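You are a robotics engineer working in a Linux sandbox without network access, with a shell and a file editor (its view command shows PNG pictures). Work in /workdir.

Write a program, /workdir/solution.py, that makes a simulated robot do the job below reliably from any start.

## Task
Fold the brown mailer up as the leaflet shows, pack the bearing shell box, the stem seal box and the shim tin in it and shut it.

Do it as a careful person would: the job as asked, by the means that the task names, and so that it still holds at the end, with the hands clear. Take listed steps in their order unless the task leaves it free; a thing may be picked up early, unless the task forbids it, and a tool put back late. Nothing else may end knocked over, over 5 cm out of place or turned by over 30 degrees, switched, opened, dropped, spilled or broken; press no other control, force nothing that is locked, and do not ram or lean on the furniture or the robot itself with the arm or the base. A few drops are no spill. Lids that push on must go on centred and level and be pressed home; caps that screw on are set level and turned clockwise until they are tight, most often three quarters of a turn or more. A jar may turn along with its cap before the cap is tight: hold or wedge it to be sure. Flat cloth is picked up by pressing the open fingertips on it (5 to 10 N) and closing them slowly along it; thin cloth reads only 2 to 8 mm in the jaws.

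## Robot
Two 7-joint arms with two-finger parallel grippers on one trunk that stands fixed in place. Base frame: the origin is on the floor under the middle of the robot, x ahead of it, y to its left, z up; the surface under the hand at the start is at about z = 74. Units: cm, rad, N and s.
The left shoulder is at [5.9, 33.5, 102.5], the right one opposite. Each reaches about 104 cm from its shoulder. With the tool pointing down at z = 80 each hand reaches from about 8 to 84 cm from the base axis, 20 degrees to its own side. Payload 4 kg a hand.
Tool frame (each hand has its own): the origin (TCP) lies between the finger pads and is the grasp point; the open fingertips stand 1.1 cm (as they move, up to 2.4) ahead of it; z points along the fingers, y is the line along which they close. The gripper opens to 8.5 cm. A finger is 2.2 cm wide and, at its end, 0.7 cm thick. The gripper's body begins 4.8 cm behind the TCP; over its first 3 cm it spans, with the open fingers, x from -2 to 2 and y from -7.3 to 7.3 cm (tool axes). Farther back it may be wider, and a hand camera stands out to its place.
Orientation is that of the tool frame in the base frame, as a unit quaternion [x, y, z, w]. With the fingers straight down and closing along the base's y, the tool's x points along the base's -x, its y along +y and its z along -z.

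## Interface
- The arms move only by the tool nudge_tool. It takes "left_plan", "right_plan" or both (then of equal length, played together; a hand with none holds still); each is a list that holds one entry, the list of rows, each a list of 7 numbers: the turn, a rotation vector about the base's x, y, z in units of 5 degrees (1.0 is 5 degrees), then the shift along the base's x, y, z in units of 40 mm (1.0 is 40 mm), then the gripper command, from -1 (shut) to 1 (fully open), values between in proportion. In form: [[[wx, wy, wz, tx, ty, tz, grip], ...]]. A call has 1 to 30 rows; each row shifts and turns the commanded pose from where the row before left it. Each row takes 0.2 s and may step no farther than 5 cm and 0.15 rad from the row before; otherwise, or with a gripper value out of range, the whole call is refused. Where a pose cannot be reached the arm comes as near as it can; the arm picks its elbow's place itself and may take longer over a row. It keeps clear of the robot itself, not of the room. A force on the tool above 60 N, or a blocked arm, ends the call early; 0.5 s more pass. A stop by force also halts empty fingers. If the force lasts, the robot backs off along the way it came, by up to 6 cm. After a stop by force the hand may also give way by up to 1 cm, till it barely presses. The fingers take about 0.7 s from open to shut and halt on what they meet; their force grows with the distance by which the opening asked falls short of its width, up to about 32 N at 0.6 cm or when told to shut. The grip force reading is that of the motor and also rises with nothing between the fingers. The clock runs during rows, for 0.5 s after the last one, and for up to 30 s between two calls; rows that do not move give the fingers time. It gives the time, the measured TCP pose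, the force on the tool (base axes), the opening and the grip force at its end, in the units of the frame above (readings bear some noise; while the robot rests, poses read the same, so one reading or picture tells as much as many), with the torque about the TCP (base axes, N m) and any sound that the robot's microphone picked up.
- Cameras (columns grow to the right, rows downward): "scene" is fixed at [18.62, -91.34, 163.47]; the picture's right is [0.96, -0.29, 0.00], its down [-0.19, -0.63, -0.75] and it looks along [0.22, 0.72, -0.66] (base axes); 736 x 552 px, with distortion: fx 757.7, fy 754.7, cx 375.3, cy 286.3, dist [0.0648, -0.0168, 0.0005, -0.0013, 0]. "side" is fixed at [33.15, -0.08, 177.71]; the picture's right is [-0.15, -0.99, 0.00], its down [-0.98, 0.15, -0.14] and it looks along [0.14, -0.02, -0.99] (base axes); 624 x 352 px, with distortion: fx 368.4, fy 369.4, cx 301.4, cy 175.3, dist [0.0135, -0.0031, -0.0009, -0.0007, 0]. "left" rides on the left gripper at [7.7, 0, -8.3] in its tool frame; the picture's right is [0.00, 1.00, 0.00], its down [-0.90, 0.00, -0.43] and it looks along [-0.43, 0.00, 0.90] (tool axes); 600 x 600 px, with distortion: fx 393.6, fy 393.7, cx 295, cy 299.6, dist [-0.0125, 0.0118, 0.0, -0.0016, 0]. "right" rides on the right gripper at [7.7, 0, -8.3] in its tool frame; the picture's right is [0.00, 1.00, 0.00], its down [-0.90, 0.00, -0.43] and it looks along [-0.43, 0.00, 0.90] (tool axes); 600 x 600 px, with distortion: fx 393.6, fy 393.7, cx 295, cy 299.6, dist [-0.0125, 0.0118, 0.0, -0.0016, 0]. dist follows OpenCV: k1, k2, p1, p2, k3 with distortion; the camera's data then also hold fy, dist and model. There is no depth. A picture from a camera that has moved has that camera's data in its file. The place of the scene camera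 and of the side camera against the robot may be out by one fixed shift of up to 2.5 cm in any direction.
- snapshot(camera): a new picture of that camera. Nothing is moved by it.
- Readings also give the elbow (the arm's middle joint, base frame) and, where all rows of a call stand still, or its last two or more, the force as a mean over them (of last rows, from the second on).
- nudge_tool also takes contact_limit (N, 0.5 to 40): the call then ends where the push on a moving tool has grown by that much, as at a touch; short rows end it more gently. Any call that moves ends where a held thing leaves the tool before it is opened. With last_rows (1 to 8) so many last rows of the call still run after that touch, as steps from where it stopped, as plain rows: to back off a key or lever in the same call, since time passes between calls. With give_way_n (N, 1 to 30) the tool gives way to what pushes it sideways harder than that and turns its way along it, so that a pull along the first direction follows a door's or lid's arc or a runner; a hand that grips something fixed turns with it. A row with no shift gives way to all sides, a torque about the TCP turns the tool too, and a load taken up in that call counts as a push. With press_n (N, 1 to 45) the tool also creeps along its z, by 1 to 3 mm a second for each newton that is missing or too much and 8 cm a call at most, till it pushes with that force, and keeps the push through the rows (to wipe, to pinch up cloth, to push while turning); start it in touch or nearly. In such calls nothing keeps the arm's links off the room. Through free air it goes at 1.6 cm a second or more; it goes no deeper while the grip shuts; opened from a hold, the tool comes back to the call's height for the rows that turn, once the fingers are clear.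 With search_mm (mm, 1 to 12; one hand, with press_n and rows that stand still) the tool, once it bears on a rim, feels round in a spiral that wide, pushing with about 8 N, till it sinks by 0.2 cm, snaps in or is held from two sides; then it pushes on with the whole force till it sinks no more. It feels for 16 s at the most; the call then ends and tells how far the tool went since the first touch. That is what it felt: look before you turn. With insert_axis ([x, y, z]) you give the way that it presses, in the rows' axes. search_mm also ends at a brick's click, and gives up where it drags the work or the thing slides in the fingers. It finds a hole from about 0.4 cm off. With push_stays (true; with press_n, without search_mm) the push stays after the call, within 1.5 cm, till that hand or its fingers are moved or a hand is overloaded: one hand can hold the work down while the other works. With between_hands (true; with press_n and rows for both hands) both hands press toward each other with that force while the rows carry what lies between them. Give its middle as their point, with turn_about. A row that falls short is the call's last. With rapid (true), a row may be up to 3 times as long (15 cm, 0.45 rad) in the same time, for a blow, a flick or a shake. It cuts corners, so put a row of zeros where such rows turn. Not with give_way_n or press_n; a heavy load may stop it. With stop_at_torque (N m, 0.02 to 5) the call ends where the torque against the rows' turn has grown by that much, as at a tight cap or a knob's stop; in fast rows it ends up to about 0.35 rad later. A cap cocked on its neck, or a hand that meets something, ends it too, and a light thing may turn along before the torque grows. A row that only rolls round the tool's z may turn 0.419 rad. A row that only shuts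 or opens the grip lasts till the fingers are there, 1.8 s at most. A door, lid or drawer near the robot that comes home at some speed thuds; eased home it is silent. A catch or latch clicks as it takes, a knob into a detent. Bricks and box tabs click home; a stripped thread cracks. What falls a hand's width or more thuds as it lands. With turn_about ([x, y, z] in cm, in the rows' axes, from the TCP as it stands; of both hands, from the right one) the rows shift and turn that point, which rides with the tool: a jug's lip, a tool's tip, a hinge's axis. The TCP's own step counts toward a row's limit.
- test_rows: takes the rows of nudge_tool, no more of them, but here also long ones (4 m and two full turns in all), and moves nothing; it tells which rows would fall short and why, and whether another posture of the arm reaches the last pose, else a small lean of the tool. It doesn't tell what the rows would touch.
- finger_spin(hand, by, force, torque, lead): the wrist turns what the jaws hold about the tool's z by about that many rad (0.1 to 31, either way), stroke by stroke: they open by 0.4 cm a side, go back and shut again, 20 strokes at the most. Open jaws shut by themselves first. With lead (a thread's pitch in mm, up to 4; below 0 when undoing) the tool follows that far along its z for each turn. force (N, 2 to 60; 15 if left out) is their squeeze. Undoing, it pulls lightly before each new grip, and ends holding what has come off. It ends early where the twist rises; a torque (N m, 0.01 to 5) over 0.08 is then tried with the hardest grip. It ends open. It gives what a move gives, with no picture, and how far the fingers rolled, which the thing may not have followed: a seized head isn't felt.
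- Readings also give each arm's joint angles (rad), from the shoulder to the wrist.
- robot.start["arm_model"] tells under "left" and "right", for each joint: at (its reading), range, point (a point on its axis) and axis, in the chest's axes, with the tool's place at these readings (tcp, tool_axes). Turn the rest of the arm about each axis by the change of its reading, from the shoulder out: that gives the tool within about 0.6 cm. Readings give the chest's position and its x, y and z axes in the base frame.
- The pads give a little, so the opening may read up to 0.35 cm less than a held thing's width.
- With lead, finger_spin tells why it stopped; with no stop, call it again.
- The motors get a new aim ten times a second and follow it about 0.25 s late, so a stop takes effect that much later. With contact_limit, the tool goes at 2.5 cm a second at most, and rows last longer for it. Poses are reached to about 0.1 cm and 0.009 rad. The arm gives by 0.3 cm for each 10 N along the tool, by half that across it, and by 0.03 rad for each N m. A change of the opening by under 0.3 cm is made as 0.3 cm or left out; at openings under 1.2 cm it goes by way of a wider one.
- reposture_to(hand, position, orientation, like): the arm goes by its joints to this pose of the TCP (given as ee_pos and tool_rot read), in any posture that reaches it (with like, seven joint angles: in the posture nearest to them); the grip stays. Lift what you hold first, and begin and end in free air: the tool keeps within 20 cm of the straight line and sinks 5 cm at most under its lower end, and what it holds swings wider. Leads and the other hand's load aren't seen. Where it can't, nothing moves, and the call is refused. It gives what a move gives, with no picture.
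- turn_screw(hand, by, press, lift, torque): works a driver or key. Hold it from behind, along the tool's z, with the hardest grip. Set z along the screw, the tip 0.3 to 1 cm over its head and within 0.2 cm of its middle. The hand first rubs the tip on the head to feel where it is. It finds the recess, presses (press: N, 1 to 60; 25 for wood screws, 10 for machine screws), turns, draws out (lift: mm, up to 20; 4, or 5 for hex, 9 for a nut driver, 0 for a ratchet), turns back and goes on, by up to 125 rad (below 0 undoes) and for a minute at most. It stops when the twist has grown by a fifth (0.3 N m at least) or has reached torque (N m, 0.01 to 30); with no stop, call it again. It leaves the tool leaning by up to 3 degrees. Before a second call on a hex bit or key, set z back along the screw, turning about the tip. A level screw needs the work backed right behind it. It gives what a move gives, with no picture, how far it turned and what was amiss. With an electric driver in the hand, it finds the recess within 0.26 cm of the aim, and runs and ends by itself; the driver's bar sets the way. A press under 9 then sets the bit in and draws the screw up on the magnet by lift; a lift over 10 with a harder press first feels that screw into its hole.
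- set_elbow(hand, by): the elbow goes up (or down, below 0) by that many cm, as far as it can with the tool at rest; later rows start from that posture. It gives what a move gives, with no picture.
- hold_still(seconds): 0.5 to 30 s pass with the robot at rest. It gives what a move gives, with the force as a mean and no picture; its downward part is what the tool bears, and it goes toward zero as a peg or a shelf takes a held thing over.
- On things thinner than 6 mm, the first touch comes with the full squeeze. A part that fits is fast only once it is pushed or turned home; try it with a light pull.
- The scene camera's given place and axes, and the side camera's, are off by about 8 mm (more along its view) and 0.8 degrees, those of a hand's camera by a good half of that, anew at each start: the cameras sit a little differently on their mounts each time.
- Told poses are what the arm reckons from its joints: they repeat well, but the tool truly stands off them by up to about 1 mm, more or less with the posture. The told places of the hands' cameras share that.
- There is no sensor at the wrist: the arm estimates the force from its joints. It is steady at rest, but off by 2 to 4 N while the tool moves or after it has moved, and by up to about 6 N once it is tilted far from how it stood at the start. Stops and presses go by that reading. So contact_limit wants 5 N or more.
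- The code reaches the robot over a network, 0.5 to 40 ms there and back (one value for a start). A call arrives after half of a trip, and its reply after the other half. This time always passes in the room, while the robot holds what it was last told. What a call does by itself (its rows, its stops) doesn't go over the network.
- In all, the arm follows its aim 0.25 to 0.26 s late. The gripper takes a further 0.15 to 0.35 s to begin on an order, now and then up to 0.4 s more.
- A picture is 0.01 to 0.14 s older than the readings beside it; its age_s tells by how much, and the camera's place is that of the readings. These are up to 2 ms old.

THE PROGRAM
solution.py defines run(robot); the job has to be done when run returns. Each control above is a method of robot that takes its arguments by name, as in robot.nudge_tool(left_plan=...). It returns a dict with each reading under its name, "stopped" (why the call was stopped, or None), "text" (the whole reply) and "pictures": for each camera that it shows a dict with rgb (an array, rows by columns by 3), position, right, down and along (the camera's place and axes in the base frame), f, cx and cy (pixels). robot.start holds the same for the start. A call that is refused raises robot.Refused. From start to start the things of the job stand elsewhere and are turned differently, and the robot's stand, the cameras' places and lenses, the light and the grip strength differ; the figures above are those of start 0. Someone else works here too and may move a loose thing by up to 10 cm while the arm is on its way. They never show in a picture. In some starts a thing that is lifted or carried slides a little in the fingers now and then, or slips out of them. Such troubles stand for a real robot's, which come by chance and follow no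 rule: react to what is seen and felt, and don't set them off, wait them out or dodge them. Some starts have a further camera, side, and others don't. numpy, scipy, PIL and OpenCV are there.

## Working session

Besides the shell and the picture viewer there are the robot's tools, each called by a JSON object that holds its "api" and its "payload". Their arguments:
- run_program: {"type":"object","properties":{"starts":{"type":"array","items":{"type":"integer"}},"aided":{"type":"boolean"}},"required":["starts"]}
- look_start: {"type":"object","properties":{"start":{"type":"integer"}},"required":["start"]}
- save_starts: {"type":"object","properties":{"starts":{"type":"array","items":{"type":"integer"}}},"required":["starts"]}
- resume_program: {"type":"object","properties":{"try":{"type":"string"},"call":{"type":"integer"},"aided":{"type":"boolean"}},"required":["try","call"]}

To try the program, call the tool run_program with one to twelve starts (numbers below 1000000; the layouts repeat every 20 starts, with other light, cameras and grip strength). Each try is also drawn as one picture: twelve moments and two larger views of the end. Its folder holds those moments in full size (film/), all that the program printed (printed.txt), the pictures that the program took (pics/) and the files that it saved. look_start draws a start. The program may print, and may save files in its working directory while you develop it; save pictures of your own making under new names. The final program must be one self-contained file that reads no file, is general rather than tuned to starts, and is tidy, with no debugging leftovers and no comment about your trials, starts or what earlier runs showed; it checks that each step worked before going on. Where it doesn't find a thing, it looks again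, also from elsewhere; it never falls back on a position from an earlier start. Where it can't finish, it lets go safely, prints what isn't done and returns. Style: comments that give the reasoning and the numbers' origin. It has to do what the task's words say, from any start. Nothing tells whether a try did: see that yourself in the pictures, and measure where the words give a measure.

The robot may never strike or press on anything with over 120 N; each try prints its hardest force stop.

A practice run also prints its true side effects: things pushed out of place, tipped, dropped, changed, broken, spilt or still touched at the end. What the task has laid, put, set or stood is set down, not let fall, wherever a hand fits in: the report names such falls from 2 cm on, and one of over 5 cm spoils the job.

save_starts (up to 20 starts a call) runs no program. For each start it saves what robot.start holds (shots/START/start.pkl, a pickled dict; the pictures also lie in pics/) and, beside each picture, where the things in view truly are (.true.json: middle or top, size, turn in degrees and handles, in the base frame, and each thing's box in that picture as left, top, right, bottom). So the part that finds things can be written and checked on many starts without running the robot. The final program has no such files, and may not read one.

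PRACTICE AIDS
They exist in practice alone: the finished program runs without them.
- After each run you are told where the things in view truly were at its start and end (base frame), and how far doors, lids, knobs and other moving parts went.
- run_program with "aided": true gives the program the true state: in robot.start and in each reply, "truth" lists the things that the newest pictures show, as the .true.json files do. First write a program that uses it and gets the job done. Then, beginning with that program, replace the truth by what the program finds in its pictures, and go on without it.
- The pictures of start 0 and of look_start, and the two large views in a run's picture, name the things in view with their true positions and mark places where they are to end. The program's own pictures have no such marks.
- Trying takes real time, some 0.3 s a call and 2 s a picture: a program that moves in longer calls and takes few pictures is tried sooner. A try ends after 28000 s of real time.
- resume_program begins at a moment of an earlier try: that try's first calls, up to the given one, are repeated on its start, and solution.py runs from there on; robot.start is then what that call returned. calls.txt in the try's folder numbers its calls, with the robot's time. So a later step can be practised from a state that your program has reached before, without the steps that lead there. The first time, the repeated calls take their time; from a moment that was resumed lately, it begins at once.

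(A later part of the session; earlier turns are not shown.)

```bash
cd /workdir; cat src/c_job.py
```

```text
# The blank, in its own frame: origin under the floor's middle, x towards the lid, y to the left.
HALF_X, HALF_Y = 6.15, 10.32     # the floor's creases
WALL = 6.92                      # from a floor crease to the wall's top
CARD = .3


class Item:
    def __init__(self, name, size, slot, lean=0.0, offset=0.0):
        self.name, self.size, self.slot, self.lean, self.offset = name, vec(*size), slot, lean, offset
        self.round = size[0] == size[1]
        self.radius = size[0] / 2 if self.round else np.hypot(*size[:2]) / 2
        self.at = None

    def grasp(self, at):
        return at(pose(-self.offset, 0, .35, 0, self.lean, gap=self.size[1] + 2.4))


def way(angle):
    return vec(cos(angle), 0, sin(angle))


def distance_to(p, x_range, half_y):
    return np.hypot(max(x_range[0] - p[0], p[0] - x_range[1], 0), max(abs(p[1]) - half_y, 0))


class Job:
    def __init__(self, robot):
        self.robot, self.arms = robot, Arms(robot)
        self.box = self.edge = self.goal = None
        self.angles = {}
        self.items = [Item('shim tin', (5.3, 5.3, 1.6), (2.5, -5.9), lean=-15),
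                      Item('stem seal box', (7, 5, 1.7), (-1, 6.05)),
                      Item('bearing shell box', (8.5, 4.6, 1.7), (.3, -.55), offset=1.5)]

    # ---------------------------------------------------------------- looking

    def rest(self, hand):
        x, y = self.box.origin[:2]
        return pose(max(x - 7, 36), y + 20 * hand, TABLE + 27, 0, 0, 22 * hand)

    def clear(self, *hands):
        self.arms.move({hand: [self.rest(hand)] for hand in hands or NAME})

    def look(self, tag='look'):
        self.clear()
        D.look(self, tag)

    def survey(self):
        arms = self.arms
        for hand in NAME:
            arms.unwind(hand, pose(46, 24 * hand, TABLE + 28))
        for name, p in (('A', pose(36, 22, TABLE + 28, 0, 5)), ('B', pose(56, 28, TABLE + 28, 0, -20))):
            arms.move({hand: [p.mirrored(hand)] for hand in NAME})
            D.look(self, name)
        middle = Frame(*self.box.origin[:2], 0)
        arms.move({hand: [middle(pose(0, 17, 22, 90), hand)] for hand in NAME})
        D.look(self, 'C')
        self.look('flat')
        self.edge = edge(self)
        self.goal = Frame(max(45, self.edge + 9), np.clip(self.box.origin[1], -10, 2), 0)

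    def spot(self, item, hand):
        D.spot(self, item, hand)

    # ---------------------------------------------------------------- the three things

    def hand_for(self, at):
        return LEFT if at.origin[1] > self.box.origin[1] else RIGHT

    def ways_to_take(self, item, at, hand):
        """The frames in which the item may be taken, the least turn of the wrist first."""
        out = from_shoulder(hand, at.origin)
        ahead = np.degrees(np.arctan2(out[1], out[0]))
        turns = (20, 90, 160) if item.round else [(hand * (at.yaw - ahead) + 5) % 180 - 5]
        frames = [Frame(*at.origin[:2], ahead + hand * t) for t in turns]
        return [f for f in frames if all(28 < stretch(hand, item.grasp(f).shifted(z * Z)) < 71.5 for z in (0, 6))]

    def above(self, hand, p, height):
        p = p.shifted(height * Z)
        while stretch(hand, p) > 70:
            out = from_shoulder(hand, p.tip) * (1, 1, 0)
            p = p.shifted(-out / np.linalg.norm(out))
        return p

    def draw_near(self, item, hand):
        arms = self.arms
        out = from_shoulder(hand, item.at.origin)
        place = Frame(*item.at.origin[:2], np.degrees(np.arctan2(out[1], out[0])))
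        tip = place(pose(0, 0, item.size[2] + .7, 0, -35))
        arms.go(hand, tip.backed(14), tip.backed(.5))
        arms.go(hand, *[arms.aim[hand]] * 4, press_n=8)
        arms.go(hand, arms.aim[hand].shifted(place.rot @ X * (62 - np.hypot(*out[:2]))), step=.8, press_n=8)
        arms.go(hand, arms.aim[hand].backed(3), place(pose(-22, 0, 17, 0, -10, gap=7)))
        self.spot(item, hand)

    def pick(self, item):
        arms, hand = self.arms, self.hand_for(item.at)
        height = 17
        for _ in range(8):
            frames = self.ways_to_take(item, item.at, hand)
            if not frames:
                self.draw_near(item, hand)
                continue
            before = item.at
            arms.go(hand, self.above(hand, item.grasp(frames[0]), height))
            self.spot(item, hand)
            if height > 6 or np.linalg.norm(item.at.origin - before.origin) > 1.5:
                height = 6
                continue
            at = Frame(*item.at.origin[:2], min((f.yaw for f in self.ways_to_take(item, item.at, hand) + frames),
                                                key=lambda yaw: abs(yaw - frames[0].yaw)))
            grasp = item.grasp(at)
            arms.go(hand, grasp.shifted(5 * Z), grasp.shifted(2 * Z))
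            if not arms.go(hand, grasp, step=.5, contact_limit=8) and abs(arms.grip(hand, SHUT) - item.size[1]) < .6:
                print('  picked', item.name, arms.gap(hand))  #D
                return hand, at
            arms.grip(hand, grasp.gap)
            arms.go(hand, arms.aim[hand].shifted(5 * Z))
            height = 17
        raise Failed('could not take the ' + item.name)

    def carry(self, item, hand, *poses):
        self.arms.go(hand, *[p.opened(SHUT) for p in poses], step=2.5, swing=6, holding=True)
        if abs(self.arms.gap(hand) - item.size[1]) > .6:
            raise Failed('the %s slipped from the fingers' % item.name)

    def set_down(self, item, hand, p, room):
        arms = self.arms
        self.carry(item, hand, p.shifted(2 * Z))
        touch = arms.go(hand, p.opened(SHUT).shifted(-.1 * Z), step=.4, contact_limit=8, holding=True)
        print('  set', touch, arms.aim[hand].tip - p.tip, arms.gap(hand))  #D
        arms.grip(hand, item.size[1] + room)
        arms.go(hand, arms.aim[hand].shifted(3 * Z), step=1.5)

    def route(self):
        """The places that the blank passes through: dragged to the table's edge, then squared up."""
        box = self.box
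        start, goal = (vec(*f.origin[:2], f.yaw) for f in (box, self.goal))
        dragged = start - vec(max(self.overhang_missing(), 0), 0, 0)
        flat = [Frame(*p) for p in np.linspace(start, dragged, 4)]
        return flat, [Frame(*p) for yaw in (-5, 5) for p in np.linspace(dragged + yaw * Z, goal, 6)]

    def room_at(self, item, point):
        flat, standing = self.route()
        room = min([distance_to(f.local(point), (-6.3, 6.3), 25) for f in flat + standing] +
                   [distance_to(f.local(point), (-13.1, 31.4), 15.8) + 1 for f in flat] +
                   [distance_to(f.local(point), (-7, 8), 15.8) for f in standing]) - item.radius
        return min(room - 1, distance_to(self.goal.local(point), (6, 8), 15.3) - 13.5)

    def make_room(self, item):
        if self.room_at(item, item.at.origin) > 0:
            return
        hand = self.hand_for(item.at)
        known = np.array([i.at.origin for i in self.items] + [self.box.point((0, y, 0)) for y in (-25, 25)])
        spots = []
        for x in np.arange(self.edge + 8, self.box.origin[0] + 25):
            for y in np.arange(known[:, 1].min() - 3, known[:, 1].max() + 3):
                point = vec(x, y, TABLE)
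                reach = np.linalg.norm(from_shoulder(hand, point)[:2])
                apart = min(np.linalg.norm(point - i.at.origin) for i in self.items if i is not item)
                if hand * (y - self.box.origin[1]) > 0 and 38 < reach < 68 and apart > 10:
                    room = self.room_at(item, point)
                    spots.append((min(room, 1.5) - .02 * np.linalg.norm(point - item.at.origin), x, y))
        if not spots:
            return
        _, x, y = max(spots)
        print('park', item.name, item.at.origin, '->', x, y, self.room_at(item, vec(x, y, TABLE)))  #D
        out = from_shoulder(hand, vec(x, y, TABLE))
        to = Frame(x, y, np.degrees(np.arctan2(out[1], out[0])) + 20 * hand)
        hand, at = self.pick(item)
        self.carry(item, hand, item.grasp(at).shifted(2.8 * Z), item.grasp(to).shifted(2.8 * Z))
        self.set_down(item, hand, item.grasp(to), 2.4)
        self.arms.go(hand, self.above(hand, item.grasp(to), 12))
        self.spot(item, hand)
        self.clear(hand)

    def pack(self, item):
        arms, box = self.arms, self.box
        hand, at = self.pick(item)
        x, y = item.slot
        first = np.clip(y, -1.8, 1.8)
        inside = item.grasp(Frame(*box.point((x, first, 0))[:2], box.yaw, TABLE + CARD))
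        start = box.local(at.origin)
        aside = max(hand * start[1], 27) * hand
        low, beside = 2.8 * Z, item.grasp(Frame(*box.point((-2, 19 * hand, 0))[:2], box.yaw))
        path = [item.grasp(at).shifted(low)]
        if start[0] > 0:
            path += [item.grasp(Frame(*box.point((along, aside, 0))[:2], at.yaw)).shifted(low) for along in (start[0], -2)]
        self.carry(item, hand, *path, beside.shifted(low), beside.shifted(box.rot @ vec(0, -3 * hand, 9.5)),
                   inside.shifted(9.2 * Z))
        self.set_down(item, hand, inside, .7)
        if y != first:
            side = np.sign(y)
            def pushing(to, z):
                return box(pose(x, to - side * (item.size[1] / 2 + 1.35), z, 0, item.lean))
            arms.grip(hand, SHUT)
            arms.go(hand, pushing(first - .5 * side, 3.5), pushing(first - .5 * side, 2.4))
            touch = arms.go(hand, pushing(first - .5 * side, .9), pushing(y, .9), step=.5, contact_limit=8)
            print('  pushed', touch, box.local(arms.aim[hand].tip))  #D
            arms.go(hand, pushing(y - .5 * side, .9))
        arms.go(hand, arms.aim[hand].shifted(10 * Z))
        D.spot(self, item, hand)
        self.look('packed')
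        print('  in box', item.name, self.box.local(item.at.origin), item.at.yaw - self.box.yaw)  #D

    # ---------------------------------------------------------------- folding

    def overhang_missing(self):
        return self.box.point((-HALF_X - WALL, 4 * np.sign(self.box.yaw), 0))[0] - (self.edge - 2.2)

    def front_wall(self):
        arms = self.arms
        # The end of the wall that is nearer to the table's edge is lifted.
        end = 4 * np.sign(self.box.yaw)
        hand = LEFT if self.box.origin[1] < 0 else RIGHT
        holder = -hand
        lean = -20
        axes = attitude(90, lean)
        up, face = -axes[:, 2], vec(cos(lean), 0, -sin(lean))
        hinge = vec(-HALF_X, end * hand, CARD / 2)

        def pushing(angle, inside=0.0):
            along, outward = vec(-cos(angle), 0, sin(angle)), vec(-sin(angle), 0, -cos(angle))
            if angle < 90 + lean:
                return Pose(hinge + WALL * along + .15 * outward - 2 * up + (inside - 1.35) * face, axes)
            return touching(hinge + 5.2 * along, outward, axes)

        hold = pose(4, (end * hand - 2) * hand * holder, CARD, 90, 10)
        for _ in range(5):
            need = self.overhang_missing()
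            print('need', need)  #D
            if need < .4:
                break
            arms.go(holder, self.box(hold.backed(12), holder), self.box(hold.backed(.4), holder))
            arms.press(holder, 12)
            arms.go(holder, arms.aim[holder].shifted(-X * min(2 * need, 8)), step=.7, press_n=12)
            arms.go(holder, arms.aim[holder].backed(8))
            self.look('dragged')
        box = self.box
        arms.go(hand, box(pushing(0, -.8).backed(14), hand), box(pushing(0, -.8).backed(3.5), hand))
        arms.go(holder, box(hold.backed(12), holder), box(hold.backed(.4), holder))
        arms.press(holder)
        if arms.go(hand, box(pushing(0, -.8), hand), step=.5, contact_limit=8):
            raise Failed('table in the way')
        arms.go(hand, box(pushing(0, .3), hand), step=.3)
        angles = (5, 10, 15, 20, 30, 40, 50, 60, *range(70, 146, 15))
        arms.go(hand, *[box(pushing(a, .3), hand) for a in angles], box(pushing(148), hand), step=.8)
        arms.wait(5)
        D.show('held', box)
        arms.go(hand, *[box(pushing(a), hand) for a in (130, 110, 90, 75)], step=1.5)
        arms.move({h: [arms.aim[h].backed(14)] for h in NAME})
        self.clear(holder)
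        self.look('front')

    def back_wall(self):
        arms, box = self.arms, self.box
        hand = LEFT if box.yaw > 0 else RIGHT
        holder = -hand
        hold = self.take_front(holder, 3, 0)

        def holding(tilt):
            return box(hold.turned(vec(0, 25, 0), X, -tilt), holder)

        slant = 25
        along, camera = -vec(sin(slant), cos(slant), 0), vec(cos(slant), -sin(slant), 0)
        grasp = Pose((9.8, 11.7, CARD / 2), np.c_[camera, np.cross(along, camera), along])

        def turning(tilt, angle, flex):
            return box(grasp.turned(vec(0, 10, CARD / 2), X, flex).turned(vec(HALF_X, 0, CARD / 2), Y, -angle)
                       .turned(vec(0, -25, 0), X, tilt), hand)

        def flex(angle):
            return np.interp(angle, (50, 90, 120, 155), (15, 0, -10, -36))

        arms.go(holder, *[holding(t) for t in (5, 10, 15, 20)], step=1, swing=2.5)
        start = turning(20, 0, 0).opened(5)
        arms.go(hand, start.backed(9).shifted(8 * Z), start.backed(7), start)
        arms.grip(hand, SHUT)
        D.show('pinched %.2f' % arms.gap(hand), box)
        path = np.linspace((20, 0, 0), (0, 50, 15), 11)[1:]
        arms.move({hand: [turning(*p) for p in path], holder: [holding(p[0]) for p in path]}, step=1, swing=3)
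        self.let_go(holder)
        arms.go(hand, *[turning(0, a, flex(a)) for a in (*range(60, 121, 10), 128, 136, 143, 150, 155)], step=1, swing=4)
        arms.wait(5)
        D.show('held', box)
        arms.go(hand, *[turning(0, a, min(flex(a), -12)) for a in (145, 135, 120, 105, 90, 87)], step=1, swing=4)
        arms.grip(hand, 3)
        arms.go(hand, arms.aim[hand].backed(7), arms.aim[hand].backed(10).shifted(8 * Z))
        self.look('back')

    def take_front(self, hand, y, lean=15):
        arms, box = self.arms, self.box
        hold = pose(-HALF_X, y, 3.5, 90, 0, lean).turned(vec(-HALF_X, 0, CARD / 2), Y, self.angles['front'] - 90)
        over = hold.backed(5).opened(4)
        arms.go(hand, box(over.shifted(vec(-5, 0, 6)), hand), box(over, hand), box(hold.opened(4), hand))
        arms.grip(hand, SHUT)
        print('gap', arms.gap(hand))  #D
        return hold

    def let_go(self, hand):
        self.arms.grip(hand, 4)
        over = self.arms.aim[hand].backed(5)
        self.arms.go(hand, over, over.shifted(self.box.rot @ vec(-5, 0, 6)), self.rest(hand))

    def square_up(self):
        arms, box, goal = self.arms, self.box, self.goal
        hand = LEFT if box.origin[1] < 0 else RIGHT
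        hold = self.take_front(hand, 4)
        arms.go(hand, box(hold.shifted(.4 * Z), hand), goal(hold.shifted(.4 * Z), hand), goal(hold, hand), step=1, swing=3)
        self.box = goal
        self.let_go(hand)
        self.look('squared')

    def ears(self, hand, last):
        arms, box, holder = self.arms, self.box, -hand
        hold = pose(-.5, 5, CARD, 0, 0, 10)
        arms.go(holder, box(hold.backed(12), holder), box(hold.backed(.5), holder))
        arms.press(holder)
        for end in (1, -1):
            up, inward = vec(end * cos(84), 0, sin(84)), vec(-end * sin(84), 0, cos(84))
            hinge = vec(end * HALF_X, 10, CARD / 2) + 3.2 * up

            def pushing(angle):
                part = np.clip(angle / 90, 0, 1)
                axes = attitude(0, -15 * part, 55 - 15 * part) if end > 0 else attitude(0, 0, 15)
                along, outward = cos(angle) * Y + sin(angle) * inward, sin(angle) * Y - cos(angle) * inward
                return box(touching(hinge + 4 * along, outward, axes), hand)

            start = pushing(-40 if end > 0 else -25)
            arms.go(hand, start.backed(8).shifted(6 * Z), start.backed(6), start)
            arms.go(hand, *[pushing(a) for a in range(-15, 151, 15)], step=1.2)
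            arms.wait(4.5)
            arms.go(hand, *[pushing(a) for a in (135, 120, 100, 80, 65)], pushing(65).backed(9), step=1.5)
            if end > 0:
                arms.go(hand, box(pose(-2, 24, 14, 0, 0, 25), hand))
        if last:
            axes = attitude(0, 15, 50)
            up = lambda a: box(touching(vec(HALF_X + 5.3 * cos(a), 8, CARD / 2 + 5.3 * sin(a)), vec(sin(a), 0, -cos(a)), axes), hand)
            arms.go(hand, box(pose(-2, 24, 14, 0, 0, 25), hand), up(55).backed(14), up(55))
            arms.go(hand, up(70), up(80), up(91), step=.6)
            arms.wait(9)
            arms.go(hand, up(65), up(65).backed(14))
        arms.move({h: [arms.aim[h].backed(12 * (h == holder))] for h in NAME})
        self.look('ears')

    def on_side_wall(self, hand, wall, roll, lean=0.0, outer=None, out=4.0):
        """The inner finger touches the inner wall 4 cm from its crease; the outer one is at y = outer."""
        def way(angle):
            return vec(0, cos(angle), sin(angle))
        axes, normal = attitude(0, -5, lean), way(wall + roll - 90)
        point = vec(-1, HALF_Y, CARD / 2) + WALL * way(wall) + .69 * way(wall + roll / 2) + out * way(wall + roll)
        finger = touching(point, normal, axes) if wall + roll <= 180 else Pose(point + normal * CARD / 2, axes)
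        gap = 0 if outer is None else outer - finger.tip[1]
        return self.box(finger.shifted(gap / 2 * Y).backed(-shortening(gap)).opened(gap), hand)

    def raise_side(self, hand):
        arms, box, holder = self.arms, self.box, -hand
        hold = self.take_front(holder, 5)
        hold = hold.turned(vec(-HALF_X, 0, CARD / 2), Y, 89 - self.angles['front'])
        tilt, pivot = 19, HALF_Y + .15

        def holding(part):
            return box(hold.turned(vec(0, pivot, 0), X, -tilt * part), holder)

        arms.go(holder, holding(.5), holding(1), step=1, swing=2.5)
        D.show('tilt', box)
        path = [self.on_side_wall(hand, *p) for p in ((22, 14, 62), (45, 24, 46), (65, 32, 35), (85, 40, 30))]
        under = path[0]
        arms.go(hand, under.shifted(box.rot @ vec(0, 12 * hand, 8)), under.shifted(box.rot @ vec(0, 9 * hand, 0)), under)
        arms.go(holder, holding(.5), holding(0), step=1, swing=2.5)
        arms.go(hand, *path[1:], step=1.2)
        D.show('85', box)
        arms.wait(2)
        arms.go(hand, path[2], path[1], path[1].backed(8), self.rest(hand), step=2)
        self.let_go(holder)
        self.look('raised')

    def roll_side(self, hand, first):
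        arms, box, holder = self.arms, self.box, -hand
        if first:
            notch = box(pose(0, 10, 6, 90, 0, 10, 4.4), holder)
            arms.go(holder, notch.backed(10), notch.backed(1.5))
            arms.go(holder, notch, step=.3)
            arms.grip(holder, 2.8)
            arms.go(holder, arms.aim[holder].shifted(-.55 * Z), step=.2)
        else:
            hold = pose(-.5, 2, CARD, 0, 0, 8)
            arms.go(holder, box(hold.backed(12), holder), box(hold.backed(.5), holder))
            arms.press(holder)
        D.show('hold', box)
        pushing = lambda *p: self.on_side_wall(hand, *p)
        arms.go(hand, pushing(35, 15, 40).backed(8), pushing(35, 15, 40))
        arms.go(hand, pushing(50, 24, 35), pushing(65, 32, 28), pushing(80, 42, 10), pushing(85, 58), step=1)
        arms.go(hand, *[pushing(85, 58, 0, y) for y in np.linspace(9.3, 12.6, 7)])
        arms.go(hand, pushing(86, 76, 0, 12.5), pushing(86, 94, 0, 12.4), pushing(86, 112, 0, 12.1), step=.4)
        arms.go(hand, *[pushing(87, r, 0, y) for r, y in np.linspace((116, 11.9), (132, 11.1), 6)])
        arms.go(hand, *[pushing(89, r, 0, y, d) for r, y, d in np.linspace((135, 11.05, 4.2), (158, 10.7, 6.3), 8)])
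        D.show('158', box)
        arms.go(hand, *[box(pose(-1, y, 1.0, 0, -5, 0, g), hand) for y, g in np.linspace((9.2, 2.4), (10, 0), 5)])
        D.show('%.2f' % arms.gap(hand), box)
        arms.grip(hand, 2)
        top = box(pose(-1, 9.65, 7.7, 0, -5), hand)
        arms.go(hand, top.backed(.5).opened(2))
        arms.grip(hand, SHUT)
        arms.go(hand, top)
        arms.press(hand, 26)
        D.show('pressed %s' % box.local(arms.aim[hand].tip), box)
        arms.move({h: [arms.aim[h].backed(10)] for h in NAME})
        self.look('rolled')

    def flap(self, hand, deep=115):
        arms, box = self.arms, self.box
        crease = vec(HALF_X + .2, 0, 19.02)
        grasp = Pose(crease + (0, 6, 3), attitude(270, 0, 90))
        folded = lambda a: box(grasp.turned(crease, Y, -a), hand)
        start = folded(0).opened(5)
        arms.go(hand, box(pose(0, 26, 26, 180, 0, 45), hand), start.backed(12), start)
        arms.grip(hand, SHUT)
        D.show('pinch %.2f' % arms.gap(hand), box)
        arms.go(hand, *[folded(a) for a in np.linspace(0, deep, 13)[1:]], swing=5)
        D.show('deep', box)
        arms.wait(4)
        arms.go(hand, *[folded(a) for a in np.linspace(deep, .6 * deep, 6)[1:]], swing=5)
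        arms.grip(hand, 3)
        arms.go(hand, arms.aim[hand].backed(12).opened(SHUT))

    def wing(self, hand, deep=159):
        arms, box = self.arms, self.box
        axes = attitude(90, 0, 65)

        def pushing(angle, stop=None):
            along, outward = vec(-sin(angle), cos(angle), 0), vec(cos(angle), sin(angle), 0)
            return box(astride(vec(HALF_X, 9.2, 12.5) + 4 * along, outward, axes, X, stop), hand)

        arms.go(hand, pushing(-20).backed(10), pushing(-20))
        arms.go(hand, *[pushing(a) for a in (0, 15, 30, 45, 60, 75, 88)], step=1)
        arms.go(hand, *[pushing(88, x) for x in np.linspace(2.5, 7, 6)])
        arms.go(hand, *[pushing(a, x) for a, x in np.linspace((92, 7), (deep, 6.4), 12)], step=.4)
        D.show('deep', box)
        arms.wait(4)
        arms.go(hand, *[pushing(a, x) for a, x in np.linspace((deep, 6.4), (80, 7), 6)], pushing(80, 7).backed(10).opened(SHUT))
        self.clear(hand)

    def lid_flaps(self, hand):
        self.take_front(-hand, 3, 5)
        if hand == LEFT:
            self.flap(hand)
        self.wing(hand)
        self.let_go(-hand)
        self.look('wing')

    def shut_lid(self, hand):
        arms, box, holder = self.arms, self.box, -hand
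        hinge = vec(HALF_X, 0, CARD / 2 + WALL)

        def between(near, far):
            span = far - near
            gap = np.linalg.norm(span)
            p = pose(*(near + far) / 2, 90, -np.degrees(np.arctan2(span[2], span[0])), gap=gap)
            return box(p.backed(-shortening(gap)), hand)

        def on_flap(lid, flap, down):
            return hinge + 11.95 * way(90 + lid) + down * way(90 + lid + flap) + CARD / 2 * way(lid + flap)

        def on_lid(lid):
            return hinge + np.interp(lid, (10, 55), (10.9, 7.65)) * way(90 + lid) + CARD / 2 * way(lid)

        stop = box(touching(vec(HALF_X + .1, 3, 5), X, attitude(0, 12, 63)), holder)
        arms.go(holder, stop.backed(20).shifted(box.rot @ vec(1, 0, 3)), stop.shifted(box.rot @ X), stop)
        near, far = on_flap(10, 84, 4.2), on_lid(10)
        wide = between(near, far + 2.5 * X)
        arms.go(hand, wide.shifted(box.rot @ vec(1, 20 * hand, 7)), wide.shifted(box.rot @ vec(1, 0, 7)), wide.shifted(box.rot @ vec(1, 0, 3)))
        arms.go(hand, wide, step=.7)
        D.show('A', box)
        arms.go(hand, *[between(near, p) for p in np.linspace(far + 2.5 * X, far, 6)])
        D.show('caught', box)
        for part in (((22, 86, 4.2), (35, 88, 4.2)), ((45, 93, 4.2), (51, 104, 4.2)), ((57, 113, 4.2), (64, 110, 3.8)),
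                     ((70, 106, 3.1), (75, 102, 2.2))):
            arms.go(hand, *[between(on_flap(*p), on_lid(p[0])) for p in part], step=.5)
            D.show('%d g%.2f/%.2f' % (part[-1][0], arms.gap(hand), arms.aim[hand].gap), box)
            if arms.gap(hand) > arms.aim[hand].gap + .6: raise Failed('wedged')
        arms.go(hand, *[between(on_lid(75) - g * way(15), on_lid(75)) for g in np.linspace(4.5, 8, 6)])
        D.show('open', box)
        arms.go(hand, *[between(on_lid(lid) - 8 * way(15), on_lid(lid)) for lid in (80, 86, 90, 92)], step=.5)
        arms.wait(6)
        D.show('held', box)
        arms.move({h: [arms.aim[h].backed(14)] for h in NAME})
        self.look('shut')

    def do(self):
        self.survey()
        for item in self.items:
            self.make_room(item)
        self.front_wall()
        self.back_wall()
        self.square_up()
        self.ears(LEFT, False)
        self.ears(RIGHT, True)
        for hand in NAME:
            self.raise_side(hand)
        for hand in NAME:
            self.roll_side(hand, hand == LEFT)
        for item in self.items:
            self.pack(item)
        for hand in NAME:
            self.lid_flaps(hand)
        self.shut_lid(LEFT)
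```

```bash
cd /workdir; cat src/z_dev.py; cat dev/mk.sh; cat dev/common.py; cat dev/sh2.py
```

```text
# ---------------------------------------------------------------- dev aids
import pickle
np.set_printoptions(precision=2,suppress=True,linewidth=200)
SHORT={'front wall':'F','back wall':'B','lid':'Lid','tuck flap':'T','left front ear':'lfe','right front ear':'rfe','left back ear':'lbe','right back ear':'rbe',
 'left outer wall':'lo','right outer wall':'ro','left wall top':'lt','right wall top':'rt','left inner wall':'li','right inner wall':'ri','left lid wing':'lw','right lid wing':'rw'}
class Dev:
    def __init__(s,robot):
        s.r=robot; s.calls=-1; s.pics={}; s.th={}; s.fresh={}; s.last=robot.start; s.start=robot.start; s.Refused=robot.Refused; s.keep(robot.start)
    def keep(s,r):
        s.calls+=1; t=r.get('truth') or []
        if isinstance(t,dict): t=t['things']
        s.fresh={x['name']:x for x in t}; s.th.update(s.fresh); s.last={**s.last,**r}
        for l in r['text'].split('\n'):
            if not l.startswith(('time_s','left_','right_','chest','truth','left joints allow','right joints allow','stops so far','taken')) and 'as much as was asked' not in l and 'left the tool' not in l and r is not s.start:
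                print('  note:',l[:230])
        for h in ('left','right'):
            if r.get(h+'_elbow',[0,0,99])[2]<85: print('  LOW ELBOW',h,r[h+'_elbow'])
        return r
    def __getattr__(s,n):
        f=getattr(s.r,n)
        return lambda **kw: s.keep(f(**kw))
    def snap(s,n,c): s.pics[n]=s.snapshot(camera=c)['pictures'][c]; s.pics[n]['truth']=s.fresh; s.pics[n]['gap']=s.last.get(c+'_finger_gap')
    def ang(s):
        a={SHORT[k[13:]]:v['now'] for k,v in s.fresh.items() if 'now' in v}; m=s.fresh.get('brown mailer')
        if m and m['tilt']<2:
            f=Frame(m['centre'][0],m['centre'][1],m['yaw']+90)
            w=[s.where(n) for n in('left lid wing','right lid wing')]
            if 'B' not in a and w[0] is not None and w[1] is not None and abs(a.get('Lid',0))<3:
                p=f.local((w[0]+w[1])/2); a['b']=np.degrees(np.arctan2(p[2]-.15,p[0]-6.15))
        for n,k in (('left back ear','B'),('right back ear','B'),('left front ear','F'),('right front ear','F')):
            t=s.fresh.get('brown mailer '+n)
            if t and k not in a and m and m['tilt']<2:
                ax=np.array(t['axis']); ax=ax*np.sign(ax[2]); ax=ax@turn(Z,m['yaw']+90)
                a[k]=np.degrees(np.arctan2(ax[2],ax[0]*(1 if k=='B' else -1))); a.pop('b',None)
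        return a
    def frame(s):
        m=s.th['brown mailer']; a=m['yaw']+90
        for n,sg in (('front wall',1),('back wall',1),('left outer wall',0),('right outer wall',0)):
            t=s.fresh.get('brown mailer '+n)
            if t:
                b=np.degrees(np.arctan2(t['axis'][1],t['axis'][0])); b=(b-a+45)%90-45+a; a=(a+b)/2; break
        return Frame(m['centre'][0],m['centre'][1],a)
    def show(s,tag,fr=None):
        m=s.fresh.get('brown mailer'); w=''
        if m: w='%s %.0f t%s'%(np.array(m['centre'])-[0,0,74] if fr is None else fr.local(m['centre']),m['yaw']+90-(fr.yaw if fr else 0),m['tilt'])
        print(tag,'t=%.0f'%s.last['time_s'],w,' '.join('%s=%.0f'%(k,v) for k,v in sorted(s.ang().items()) if abs(v)>=1.5),
              '| L',np.round(s.last['left_ft_force']).astype(int),'R',np.round(s.last['right_ft_force']).astype(int))
    def where(s,n):
        t=s.fresh.get('brown mailer '+n); return None if t is None else np.array(t['centre'])
    def look(s,j,tag):
        fresh={}; tag='%02d_%s'%(len(s.pics),tag)
        for h in NAME:
            s.snap(tag+NAME[h][0],NAME[h]); fresh.update(s.fresh)
        s.fresh=fresh
        for h in NAME: s.pics[tag+NAME[h][0]]['truth']=fresh
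        j.box=s.frame(); a=s.ang(); j.angles={'front':a.get('F',82)}
        for i in j.items:
            t=s.th.get(i.name)
            if t: i.at=Frame(*t['centre'][:2],t['yaw'])
        s.show('== '+tag); print('     joints',j.arms.read(LEFT,'joint angles'),j.arms.read(RIGHT,'joint angles'),'call',s.calls)
    def spot(s,j,i,h):
        s.snap('%02d_%s'%(len(s.pics),i.name),NAME[h]); t=s.fresh.get(i.name)
        if t: i.at=Frame(*t['centre'][:2],t['yaw'])
        else: print('  UNSEEN',i.name)
    def save(s): pickle.dump(s.pics,open('probe.pkl','wb'))
def run(robot):
    global D
    import sys,traceback
    out=sys.stdout; sys.stdout=open('log.txt','w',buffering=1)
    D=Dev(robot)
    try: test(Job(D))
    except Failed as e: print('FAILED',e); D.show('at fail')
    except Exception: print(traceback.format_exc()[-500:])
    finally:
        sys.stdout.close(); sys.stdout=out; D.save()
        print(''.join([l[:150] for l in open('log.txt') if 'joints' not in l][-2:]))
EDGES={(41,2):30.5,(55,-7):42.5,(49,-10):35,(37,2):24.5,(53,-15):39.7,(55,-3):40.5,(56,2):40.2,(47,0):31.2,(49,3):29.8,(38,-15):24.6,(42,-12):30,(45,-22):30.1,(56,7):40.2,(54,0):40.4,(49,6):35.3,(42,-8):24.3}
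def edge(j): return EDGES[min(EDGES,key=lambda k:np.hypot(*(j.box.origin[:2]-k)))]
#!/bin/bash
cd /workdir; cat src/a_*.py src/b_*.py src/c_*.py src/z_dev.py - 2>/dev/null > solution.py; python3 -m py_compile solution.py
import pickle,numpy as np,cv2,json,glob
from PIL import Image
def proj(p,P):
    q=P-p['position']; x=q@p['right'];y=q@p['down'];z=np.maximum(q@p['along'],1e-3)
    x=x/z;y=y/z;k1,k2,p1,p2,k3=p['dist'];r2=np.minimum(x*x+y*y,3)
    f=1+k1*r2+k2*r2*r2
    xd=x*f+2*p1*x*y+p2*(r2+2*x*x); yd=y*f+p1*(r2+2*y*y)+2*p2*x*y
    return p['f']*xd+p['cx'],p['fy']*yd+p['cy']
def truth(s):
    th={}
    for f in glob.glob(f'/workdir/shots/{s}/pics/*.true.json'):
        for t in json.load(open(f))['things']: th[t['name']]=t
    return th
def start(s): return pickle.load(open(f'/workdir/shots/{s}/start.pkl','rb'))
def frame(th):
    c=np.array(th['brown mailer']['centre'])
    l=np.array(th['brown mailer left inner wall']['centre'])-np.array(th['brown mailer right inner wall']['centre'])
    return c[0],c[1],np.degrees(np.arctan2(-l[0],l[1]))
def lastrun(): return sorted(glob.glob('/workdir/runs/*'))[-1]
import sys,pickle
from PIL import Image,ImageDraw
run=sys.argv[1]
d=pickle.load(open('/workdir/runs/'+run+'/probe.pkl','rb'))
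names=sys.argv[2:] or list(d)
n=len(names);c=min(n,3) if n!=4 else 2;S=600
W=Image.new('RGB',(S*c,S*((n+c-1)//c)))
for i,k in enumerate(names):
    im=Image.fromarray(d[k]['rgb'])
    if im.size==(600,600): im=im.rotate(180)
    im.thumbnail((S,S)); ImageDraw.Draw(im).text((5,5),k,fill=(255,255,0))
    W.paste(im,((i%c)*S,(i//c)*S))
W.save('/workdir/dev/a.png')
```

```bash
cd /workdir/runs; for s in 41 43 44; do echo "######## $s"; cut -c1-190 057_start$s/log.txt | sed 's/joints.*call/call/' | awk '/^ +call/{printf " %s\n",$0; next} {printf "\n%s",$0}' | grep -v '^$' | head -70; done
```

```text
######## 41
== 00_A t=20 [55.2 -7.3  0.1] 3 t0  | L [1 0 0] R [0 2 0]      call 5
== 02_B t=22 [55.2 -7.3  0.1] 3 t0  | L [ 0 -2  2] R [-1  0  1]      call 8
== 04_C t=26 [55.2 -7.3  0.1] 3 t0 F=180 | L [ 1 -1  1] R [1 1 2]      call 11
== 06_flat t=29 [55.2 -7.3  0.1] 3 t0  | L [0 0 0] R [0 2 0]      call 14
park bearing shell box [ 67.4 -33.8  74. ] -> 69.5 -35.8 1.9232348886992154
  picked bearing shell box 4.61
  set False [ 0.   0.  -0.1] 4.61
need 1.6425527522867398
== 11_dragged t=63 [53.4 -7.3  0.1] 3 t0  | L [0 0 0] R [-1  3 -2]      call 36
need -0.17386420748690767
held t=87 [0.11 0.09 0.1 ] -0 t0 F=140 lfe=-9 rfe=-9 | L [-10   3   8] R [-2 -3 24]
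== 13_front t=98 [53.5 -7.2  0.1] 3 t0 F=81 | L [-1 -1  2] R [-1  2  1]      call 49
gap 0.29
pinched 0.32 t=115 [-0.52 -2.07  8.5 ] -0 t20 F=80 | L [1 0 1] R [0 3 0]
held t=140 [-0.44 -0.68  0.5 ] -2 t2 B=150 F=81 lbe=-36 lo=2 | L [ 0 -1 14] R [-2  2  0]
== 15_back t=152 [52.1 -7.2  0.1] -3 t0 B=87 F=80 rbe=-18 | L [0 0 1] R [0 1 0]      call 67
gap 0.29
== 17_squared t=166 [51.3 -7.2  0.1] 0 t0 B=83 F=80 rbe=-18 | L [ 0 -1  1] R [0 0 0]      call 75
== 19_ears t=206 [51.7 -7.1  0.2] -2 t0 B=77 F=72 lbe=81 lfe=85 rbe=-18 | L [0 1 1] R [0 1 1]      call 90
== 21_ears t=263 [51.8 -7.3  0.1] -1 t0 B=88 F=74 lbe=81 lfe=84 rbe=85 rfe=86 | L [-1  0  0] R [-1  0  2]      call 109
gap 0.29
tilt t=273 [-0.08 -0.9   3.4 ] 0 t19 B=84 F=88 lbe=81 lfe=84 rbe=85 rfe=86 ro=19 | L [-1  0  2] R [-1  2  3]
85 t=282 [-0.1 -0.1  0.2] -1 t0 B=81 F=89 lbe=90 lfe=90 li=12 lo=90 lt=21 rbe=85 rfe=86 ro=6 | L [0 5 1] R [-3 -2  2]
== 23_raised t=295 [51.6 -7.2  0.1] -1 t0 B=81 F=81 lbe=81 lfe=86 lo=46 lt=8 rfe=86 | L [1 0 0] R [-1  2  1]      call 122
gap 0.29
tilt t=305 [-0.12  0.9   3.4 ] 0 t19 B=81 F=89 lbe=81 lfe=85 lo=45 lt=8 rfe=86 | L [ 0 -2  3] R [-1  1  0]
85 t=313 [-0.   0.1  0.2] 0 t0 B=80 F=89 lbe=81 lfe=85 lo=45 lt=8 rbe=90 rfe=90 ri=12 ro=90 rt=20 | L [0 3 4] R [-1 -4  0]
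== 25_raised t=327 [51.5 -7.3  0.1] -1 t0 F=81 lfe=85 lo=45 lt=8 rfe=86 ro=46 rt=8 | L [0 0 2] R [-1  1  0]      call 135
hold t=341 [-0.   0.1  0.1] 0 t0 B=92 F=92 Lid=-5 lfe=88 rbe=89 rfe=89 ro=46 rt=8 | L [0 0 2] R [-2 -1 17]
158 t=358 [0.1 0.  0.1] 0 t0 B=91 F=91 lbe=90 lfe=90 li=43 lo=90 lt=100 rbe=90 rfe=90 ro=46 rt=8 rw=-2 | L [-3  9 31] R [ 0 -1 12]
4.80 t=359 [0.1 0.  0.1] 0 t0 B=91 F=91 lbe=90 lfe=90 li=60 lo=90 lt=100 rbe=90 rfe=90 ro=46 rt=8 rw=-2 | L [ 3 -7 27] R [-1 -1 12]
pressed [-0.92  9.7   3.88] t=377 [0.08 1.2  1.4 ] 0 t7 lbe=90 lfe=90 li=56 lo=89 lt=98 rbe=87 rfe=87 ro=35 rt=8 | L [0 4 1] R [ 2  0 12]
== 27_rolled t=383 [ 49.1 -10.9   0.1] -8 t0 B=80 F=81 li=36 lt=58 rbe=85 rfe=86 ro=37 rt=6 | L [-1  1  0] R [0 0 1]      call 155
hold t=388 [ 0.11 -0.09  0.1 ] 0 t0 B=80 F=81 lbe=81 lfe=86 li=36 lo=44 lt=58 rbe=85 rfe=86 ro=37 | L [-4  9 22] R [0 0 1]
158 t=404 [ 0.11 -0.09  0.1 ] 0 t0 B=81 F=81 lbe=81 lfe=85 li=36 lo=44 rbe=89 rfe=89 ri=91 ro=89 rt=65 | L [-2  8 22] R [-3 -7 14]
0.91 t=406 [ 0.11 -0.09  0.1 ] 0 t0 B=82 F=82 lbe=81 lfe=85 li=36 lo=44 rbe=90 rfe=90 ri=116 ro=90 rt=64 | L [-3  7 22] R [ 2 -3  9]
pressed [-1.09 -9.11  7.5 ] t=413 [ 0.23 -0.17  0.1 ] 0 t0 B=82 F=82 lbe=81 lfe=85 lo=44 rbe=91 rfe=94 ri=78 ro=57 rt=38 | L [-2  6 22] R [-5  4 25]
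== 29_rolled t=416 [ 49.3 -11.1   0.1] -8 t0 F=81 lfe=85 li=36 lo=44 lt=58 rfe=86 ri=64 ro=51 rt=37 | L [1 0 2] R [-1  1  0]      call 173
  picked shim tin 5.28
  set True [ 0.12 -0.49 -0.34] 5.28
  pushed False [ 2.5 -1.9  0.9]
== 34_packed t=446 [ 49.3 -10.8   0.1] -9 t0 F=81 lfe=85 li=36 lo=44 lt=58 rfe=86 ri=64 ro=48 rt=37 | L [-2 -1  0] R [1 1 0]      call 194
  in box shim tin [ 2.66 -6.06  0.  ] -72.19217590791794
  note: stopped in row 11 (left hand): the force on the tool passed its limit at 60 N (the readings are from after the stop); the commanded pose is now the measured one
FAILED a move was stopped: stopped in row 11 (left hand): the force on the tool passed its limit at 60 N (the readings are from after the stop); the commanded pose is now the measured one
at fail t=529 [ 49.3 -10.8   0.1] -9 t0 B=82 F=81 rbe=85 rfe=86 ri=64 ro=48 rt=37 | L [-2  0  1] R [0 2 1]
######## 43
== 00_A t=4 [37.4  1.9  0.1] -20 t0  | L [0 0 0] R [-3  0  0]      call 5
== 02_B t=6 [37.4  1.9  0.1] -20 t0 F=180 | L [0 0 0] R [0 1 1]      call 8
== 04_C t=10 [37.4  1.9  0.1] -20 t0 F=180 | L [0 2 0] R [-1  2  0]      call 11
== 06_flat t=14 [37.4  1.9  0.1] -20 t0 F=180 | L [-1  1  0] R [-1  1  1]      call 14
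park bearing shell box [ 55.  -23.7  74. ] -> 55.5 -29.299999999999997 1.6562156441087224
  picked bearing shell box 4.6
  set False [ 0.   0.  -0.1] 4.6
need 1.4494307836234874
== 11_dragged t=44 [35.9  1.9  0.1] -20 t0 F=180 | L [ 0 -1  0] R [-1  1  2]      call 36
need -0.047148406253814557
held t=71 [ 0.13 -0.06  0.1 ] 0 t0 F=140 lfe=-11 rfe=-11 | L [ 0  3 24] R [-9 -1  8]
== 13_front t=82 [35.9  1.8  0.2] -20 t0 F=81 | L [0 0 0] R [-2  1  1]      call 49
gap 0.28
pinched 0.28 t=100 [-0.5   1.95  8.5 ] 0 t20 F=82 | L [-1  0  0] R [-2  2  2]
  note: right hand out of reach, approached as far as the arm can: row 18 (row 18: joint 4, 7 at its end (1 is at the shoulder); short by 0.4 cm and 0.07 rad)
FAILED a pose was out of reach
at fail t=119 [35.8  2.4  0.4] -20 t1 B=106 F=81 rbe=-7 ro=2 | L [-1 -1  0] R [-1  1 10]
######## 44
== 00_A t=20 [ 52.8 -15.3   0.1] 21 t0  | L [-1  1  0] R [ 2 -1  0]      call 5
== 02_B t=22 [ 52.8 -15.3   0.1] 21 t0  | L [-2 -1  0] R [-2 -1  0]      call 8
== 04_C t=26 [ 52.8 -15.3   0.1] 21 t0 F=180 | L [-2  1  0] R [1 0 0]      call 11
== 06_flat t=29 [ 52.8 -15.3   0.1] 21 t0  | L [0 2 1] R [ 1  0 -1]      call 14
park shim tin [ 47.3 -36.9  74. ] -> 63.7 -44.3 2.32970746883324
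  picked shim tin 5.31
  set False [ 0.   0.  -0.1] 5.31
need 1.6659817861928161
== 11_dragged t=60 [ 51.  -15.3   0.1] 21 t0  | L [-1  1  0] R [-1  0  1]      call 36
need -0.12935721462033456
held t=85 [0.13 0.06 0.1 ] -0 t0 F=140 lfe=-11 rfe=-11 | L [-9 -1  4] R [-1 -2 24]
== 13_front t=96 [ 51.1 -15.2   0.1] 21 t0 F=81 | L [0 2 0] R [0 1 0]      call 49
gap 0.29
pinched 0.32 t=114 [-0.44 -1.97  8.5 ] -0 t20 F=82 | L [1 1 0] R [ 0 -1  0]
held t=137 [-0.5  -0.45  0.5 ] -2 t2 B=149 F=81 lbe=-35 lo=2 | L [ 2 -1  9] R [ 0 -1 -1]
== 15_back t=149 [ 49.2 -15.3   0.2] 12 t0 B=86 F=81 lbe=-9 | L [0 1 0] R [0 0 0]      call 67
gap 0.29
== 17_squared t=165 [ 48.5 -10.1   0.1] 0 t0 B=83 F=80 rbe=-14 | L [ 0  0 -1] R [ 1 -1  0]      call 75
== 19_ears t=204 [ 48.5 -10.    0.2] 0 t0 B=77 F=76 lbe=82 lfe=82 | L [ 1 -1  0] R [ 1 -1  0]      call 90
== 21_ears t=263 [ 48.6 -10.2   0.1] 1 t0 B=87 F=74 lbe=82 lfe=80 rbe=84 rfe=86 | L [0 1 1] R [0 0 0]      call 109
gap 0.29
tilt t=272 [ 0.08 -0.9   3.4 ] 0 t18 B=82 F=89 lbe=82 lfe=80 rbe=84 rfe=85 ro=18 | L [-1  0  1] R [1 1 2]
85 t=280 [ 0.2 -0.1  0.2] -1 t0 B=81 F=88 lbe=90 lfe=90 li=12 lo=90 lt=21 rbe=84 rfe=85 ro=6 | L [0 3 0] R [-1 -2  3]
== 23_raised t=294 [ 48.7 -10.2   0.1] 1 t0 B=80 F=82 lbe=82 lfe=82 lo=45 lt=8 rfe=85 | L [ 1 -1  1] R [0 0 0]      call 122
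gap 0.29
tilt t=302 [0.02 1.1  3.4 ] 0 t19 B=80 F=88 lbe=82 lfe=85 lo=44 lt=8 rfe=85 | L [1 0 2] R [-1  0  0]
85 t=311 [0.1 0.2 0.2] 0 t0 B=79 F=88 lbe=82 lfe=85 lo=44 lt=8 rbe=90 rfe=90 ri=12 ro=90 rt=16 | L [-1  3  0] R [-1 -3  0]
== 25_raised t=324 [ 48.6 -10.2   0.1] 1 t0 F=82 lfe=82 lo=44 lt=8 rfe=86 ro=46 rt=4 | L [ 0 -1  0] R [-1  0  0]      call 135
hold t=338 [0.  0.  0.1] 0 t0 B=91 F=92 Lid=-5 lfe=88 rbe=89 rfe=89 ro=46 rt=4 rw=-2 | L [ 1  0 -1] R [-1 -1 11]
158 t=355 [0.  0.  0.1] 0 t0 B=91 F=91 lbe=90 lfe=90 li=35 lo=89 lt=98 rbe=90 rfe=90 ro=46 rt=4 rw=-2 | L [1 0 8] R [-2 -2 10]
6.40 t=357 [0.  0.2 0.1] 0 t0 B=90 F=91 lbe=90 lfe=90 li=46 lo=89 lt=98 rbe=88 rfe=88 ro=45 rt=4 rw=-2 | L [1 0 4] R [-2 -1  3]
pressed [-0.89  9.57  7.15] t=374 [ 0.2 -0.   0.1] -1 t0 B=87 F=89 lbe=89 lfe=89 li=27 lo=81 lt=83 rbe=93 rfe=94 ro=44 rt=4 rw=-2 | L [-5  4 24] R [-1  0  2]
== 27_rolled t=378 [ 48.8 -10.2   0.1] 0 t0 B=86 F=82 lbe=84 lfe=82 li=24 lo=51 lt=58 rfe=86 ro=44 rt=4 rw=-2 | L [ 0 -1  0] R [-1  0 -1]      call 155
hold t=382 [ 0.1 -0.1  0.1] -0 t0 B=85 F=82 lbe=83 lfe=82 li=24 lo=47 lt=58 rbe=85 rfe=86 ro=44 | L [-6  7 24] R [-1 -1 -2]
158 t=399 [ 0.1 -0.2  0.1] -0 t0 B=85 F=85 lbe=83 lfe=82 li=24 lo=47 rbe=92 rfe=92 ri=64 ro=90 rt=91 | L [-5  6 23] R [ 1 -2  3]
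0.91 t=401 [ 0.1 -0.2  0.1] -0 t0 B=85 F=83 lbe=82 lfe=82 li=24 lo=47 rbe=90 rfe=90 ri=110 ro=90 rt=70 | L [-4  5 22] R [1 0 5]
  note: heard: click, click
pressed [-0.87 -9.21  6.7 ] t=408 [ 0.1 -0.2  0.1] -0 t0 B=85 F=84 lbe=82 lfe=82 lo=47 rbe=90 rfe=90 ri=98 ro=90 rt=82 | L [-4  4 23] R [-4  3 17]
== 29_rolled t=411 [ 48.8 -10.7   0.1] 1 t0 F=87 lfe=83 li=24 lo=47 lt=58 rfe=90 ri=98 ro=90 rt=82 | L [-1  1 -1] R [0 1 0]      call 173
  picked shim tin 5.31
  set True [ 0.19 -0.38 -0.44] 5.31
  pushed False [ 2.5 -1.9  0.9]
== 34_packed t=442 [ 48.8 -10.7   0.1] 1 t0 B=87 F=87 lbe=84 lfe=84 li=24 lo=47 lt=58 rfe=90 ro=90 rt=82 | L [ 1 -2  0] R [ 1 -1 -2]      call 194
  in box shim tin [ 2.42 -5.73  0.  ] 156.21353065115827
  picked stem seal box 4.99
  set True [-0.09 -0.07 -0.6 ] 4.99
  pushed False [-1.   2.2  0.9]
== 39_packed t=475 [ 48.7 -11.    0.1] 2 t0 F=88 lfe=85 li=24 lo=50 lt=58 rfe=90 ri=98 ro=90 rt=82 | L [ 0  1 -1] R [-1  0  0]      call 216
  in box stem seal box [-0.87  6.24  0.  ] -0.14530502131926326
  picked bearing shell box 4.61
  set False [ 0.   0.  -0.1] 4.61
== 44_packed t=500 [ 48.7 -11.    0.1] 2 t0 F=88 lfe=85 li=24 lo=50 lt=58 rfe=90 ri=98 ro=90 rt=82 | L [ 0  0 -2] R [ 0  1 -1]      call 233
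  in box bearing shell box [ 0.18 -0.61  0.  ] -180.14530502131927
gap 0.29
pinch 0.29 t=520 [-0.1  0.   0.1] -0 t0 B=88 F=88 Lid=2 lfe=85 rbe=90 rfe=90 ri=98 ro=90 rt=82 | L [1 3 2] R [ 0 -1  1]
deep t=526 [-0.  -0.1  0.1] -0 t0 B=89 F=88 Lid=2 T=113 li=24 lw=-9 rbe=90 rfe=90 ri=98 ro=90 rt=82 | L [-1  2  2] R [ 1 -2  0]
deep t=550 [-0.53 -3.38  0.8 ] -2 t3 F=91 lbe=82 lfe=88 li=25 lo=48 lt=66 lw=16 rfe=90 ri=99 ro=90 rt=81 | L [14 26  7] R [-10 -22   2]
== 46_wing t=569 [ 48.7 -13.    0.1] 2 t0 F=87 Lid=7 T=64 lfe=84 li=24 lt=58 lw=7 rfe=90 ri=100 ro=90 rt=80 | L [1 0 1] R [ 1 -1 -1]      call 255
gap 0.29
deep t=588 [-0.09  0.2   0.1 ] 1 t0 B=88 F=88 Lid=3 T=64 lfe=84 li=24 lo=47 rbe=90 ri=100 ro=90 rt=80 rw=156 | L [ 0  2 -1] R [-1 -2  0]
== 48_wing t=606 [ 48.5 -13.    0.1] 2 t0 F=88 T=64 lfe=84 li=24 lo=47 lt=58 lw=4 rfe=90 ri=100 ro=90 rt=80 rw=90 | L [0 0 0] R [0 0 0]      call 269
  note: left hand out of reach, approached as far as the arm can: row 21 (row 21: joint 4, 6 at its end (1 is at the shoulder); short by 1.2 cm and 0.0 rad)
FAILED a pose was out of reach
at fail t=615 [ 48.5 -13.    0.1] 2 t0 B=88 F=88 Lid=5 T=64 lbe=85 rbe=90 rfe=90 ri=100 ro=90 rt=80 rw=90 | L [0 0 0] R [0 0 0]
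```

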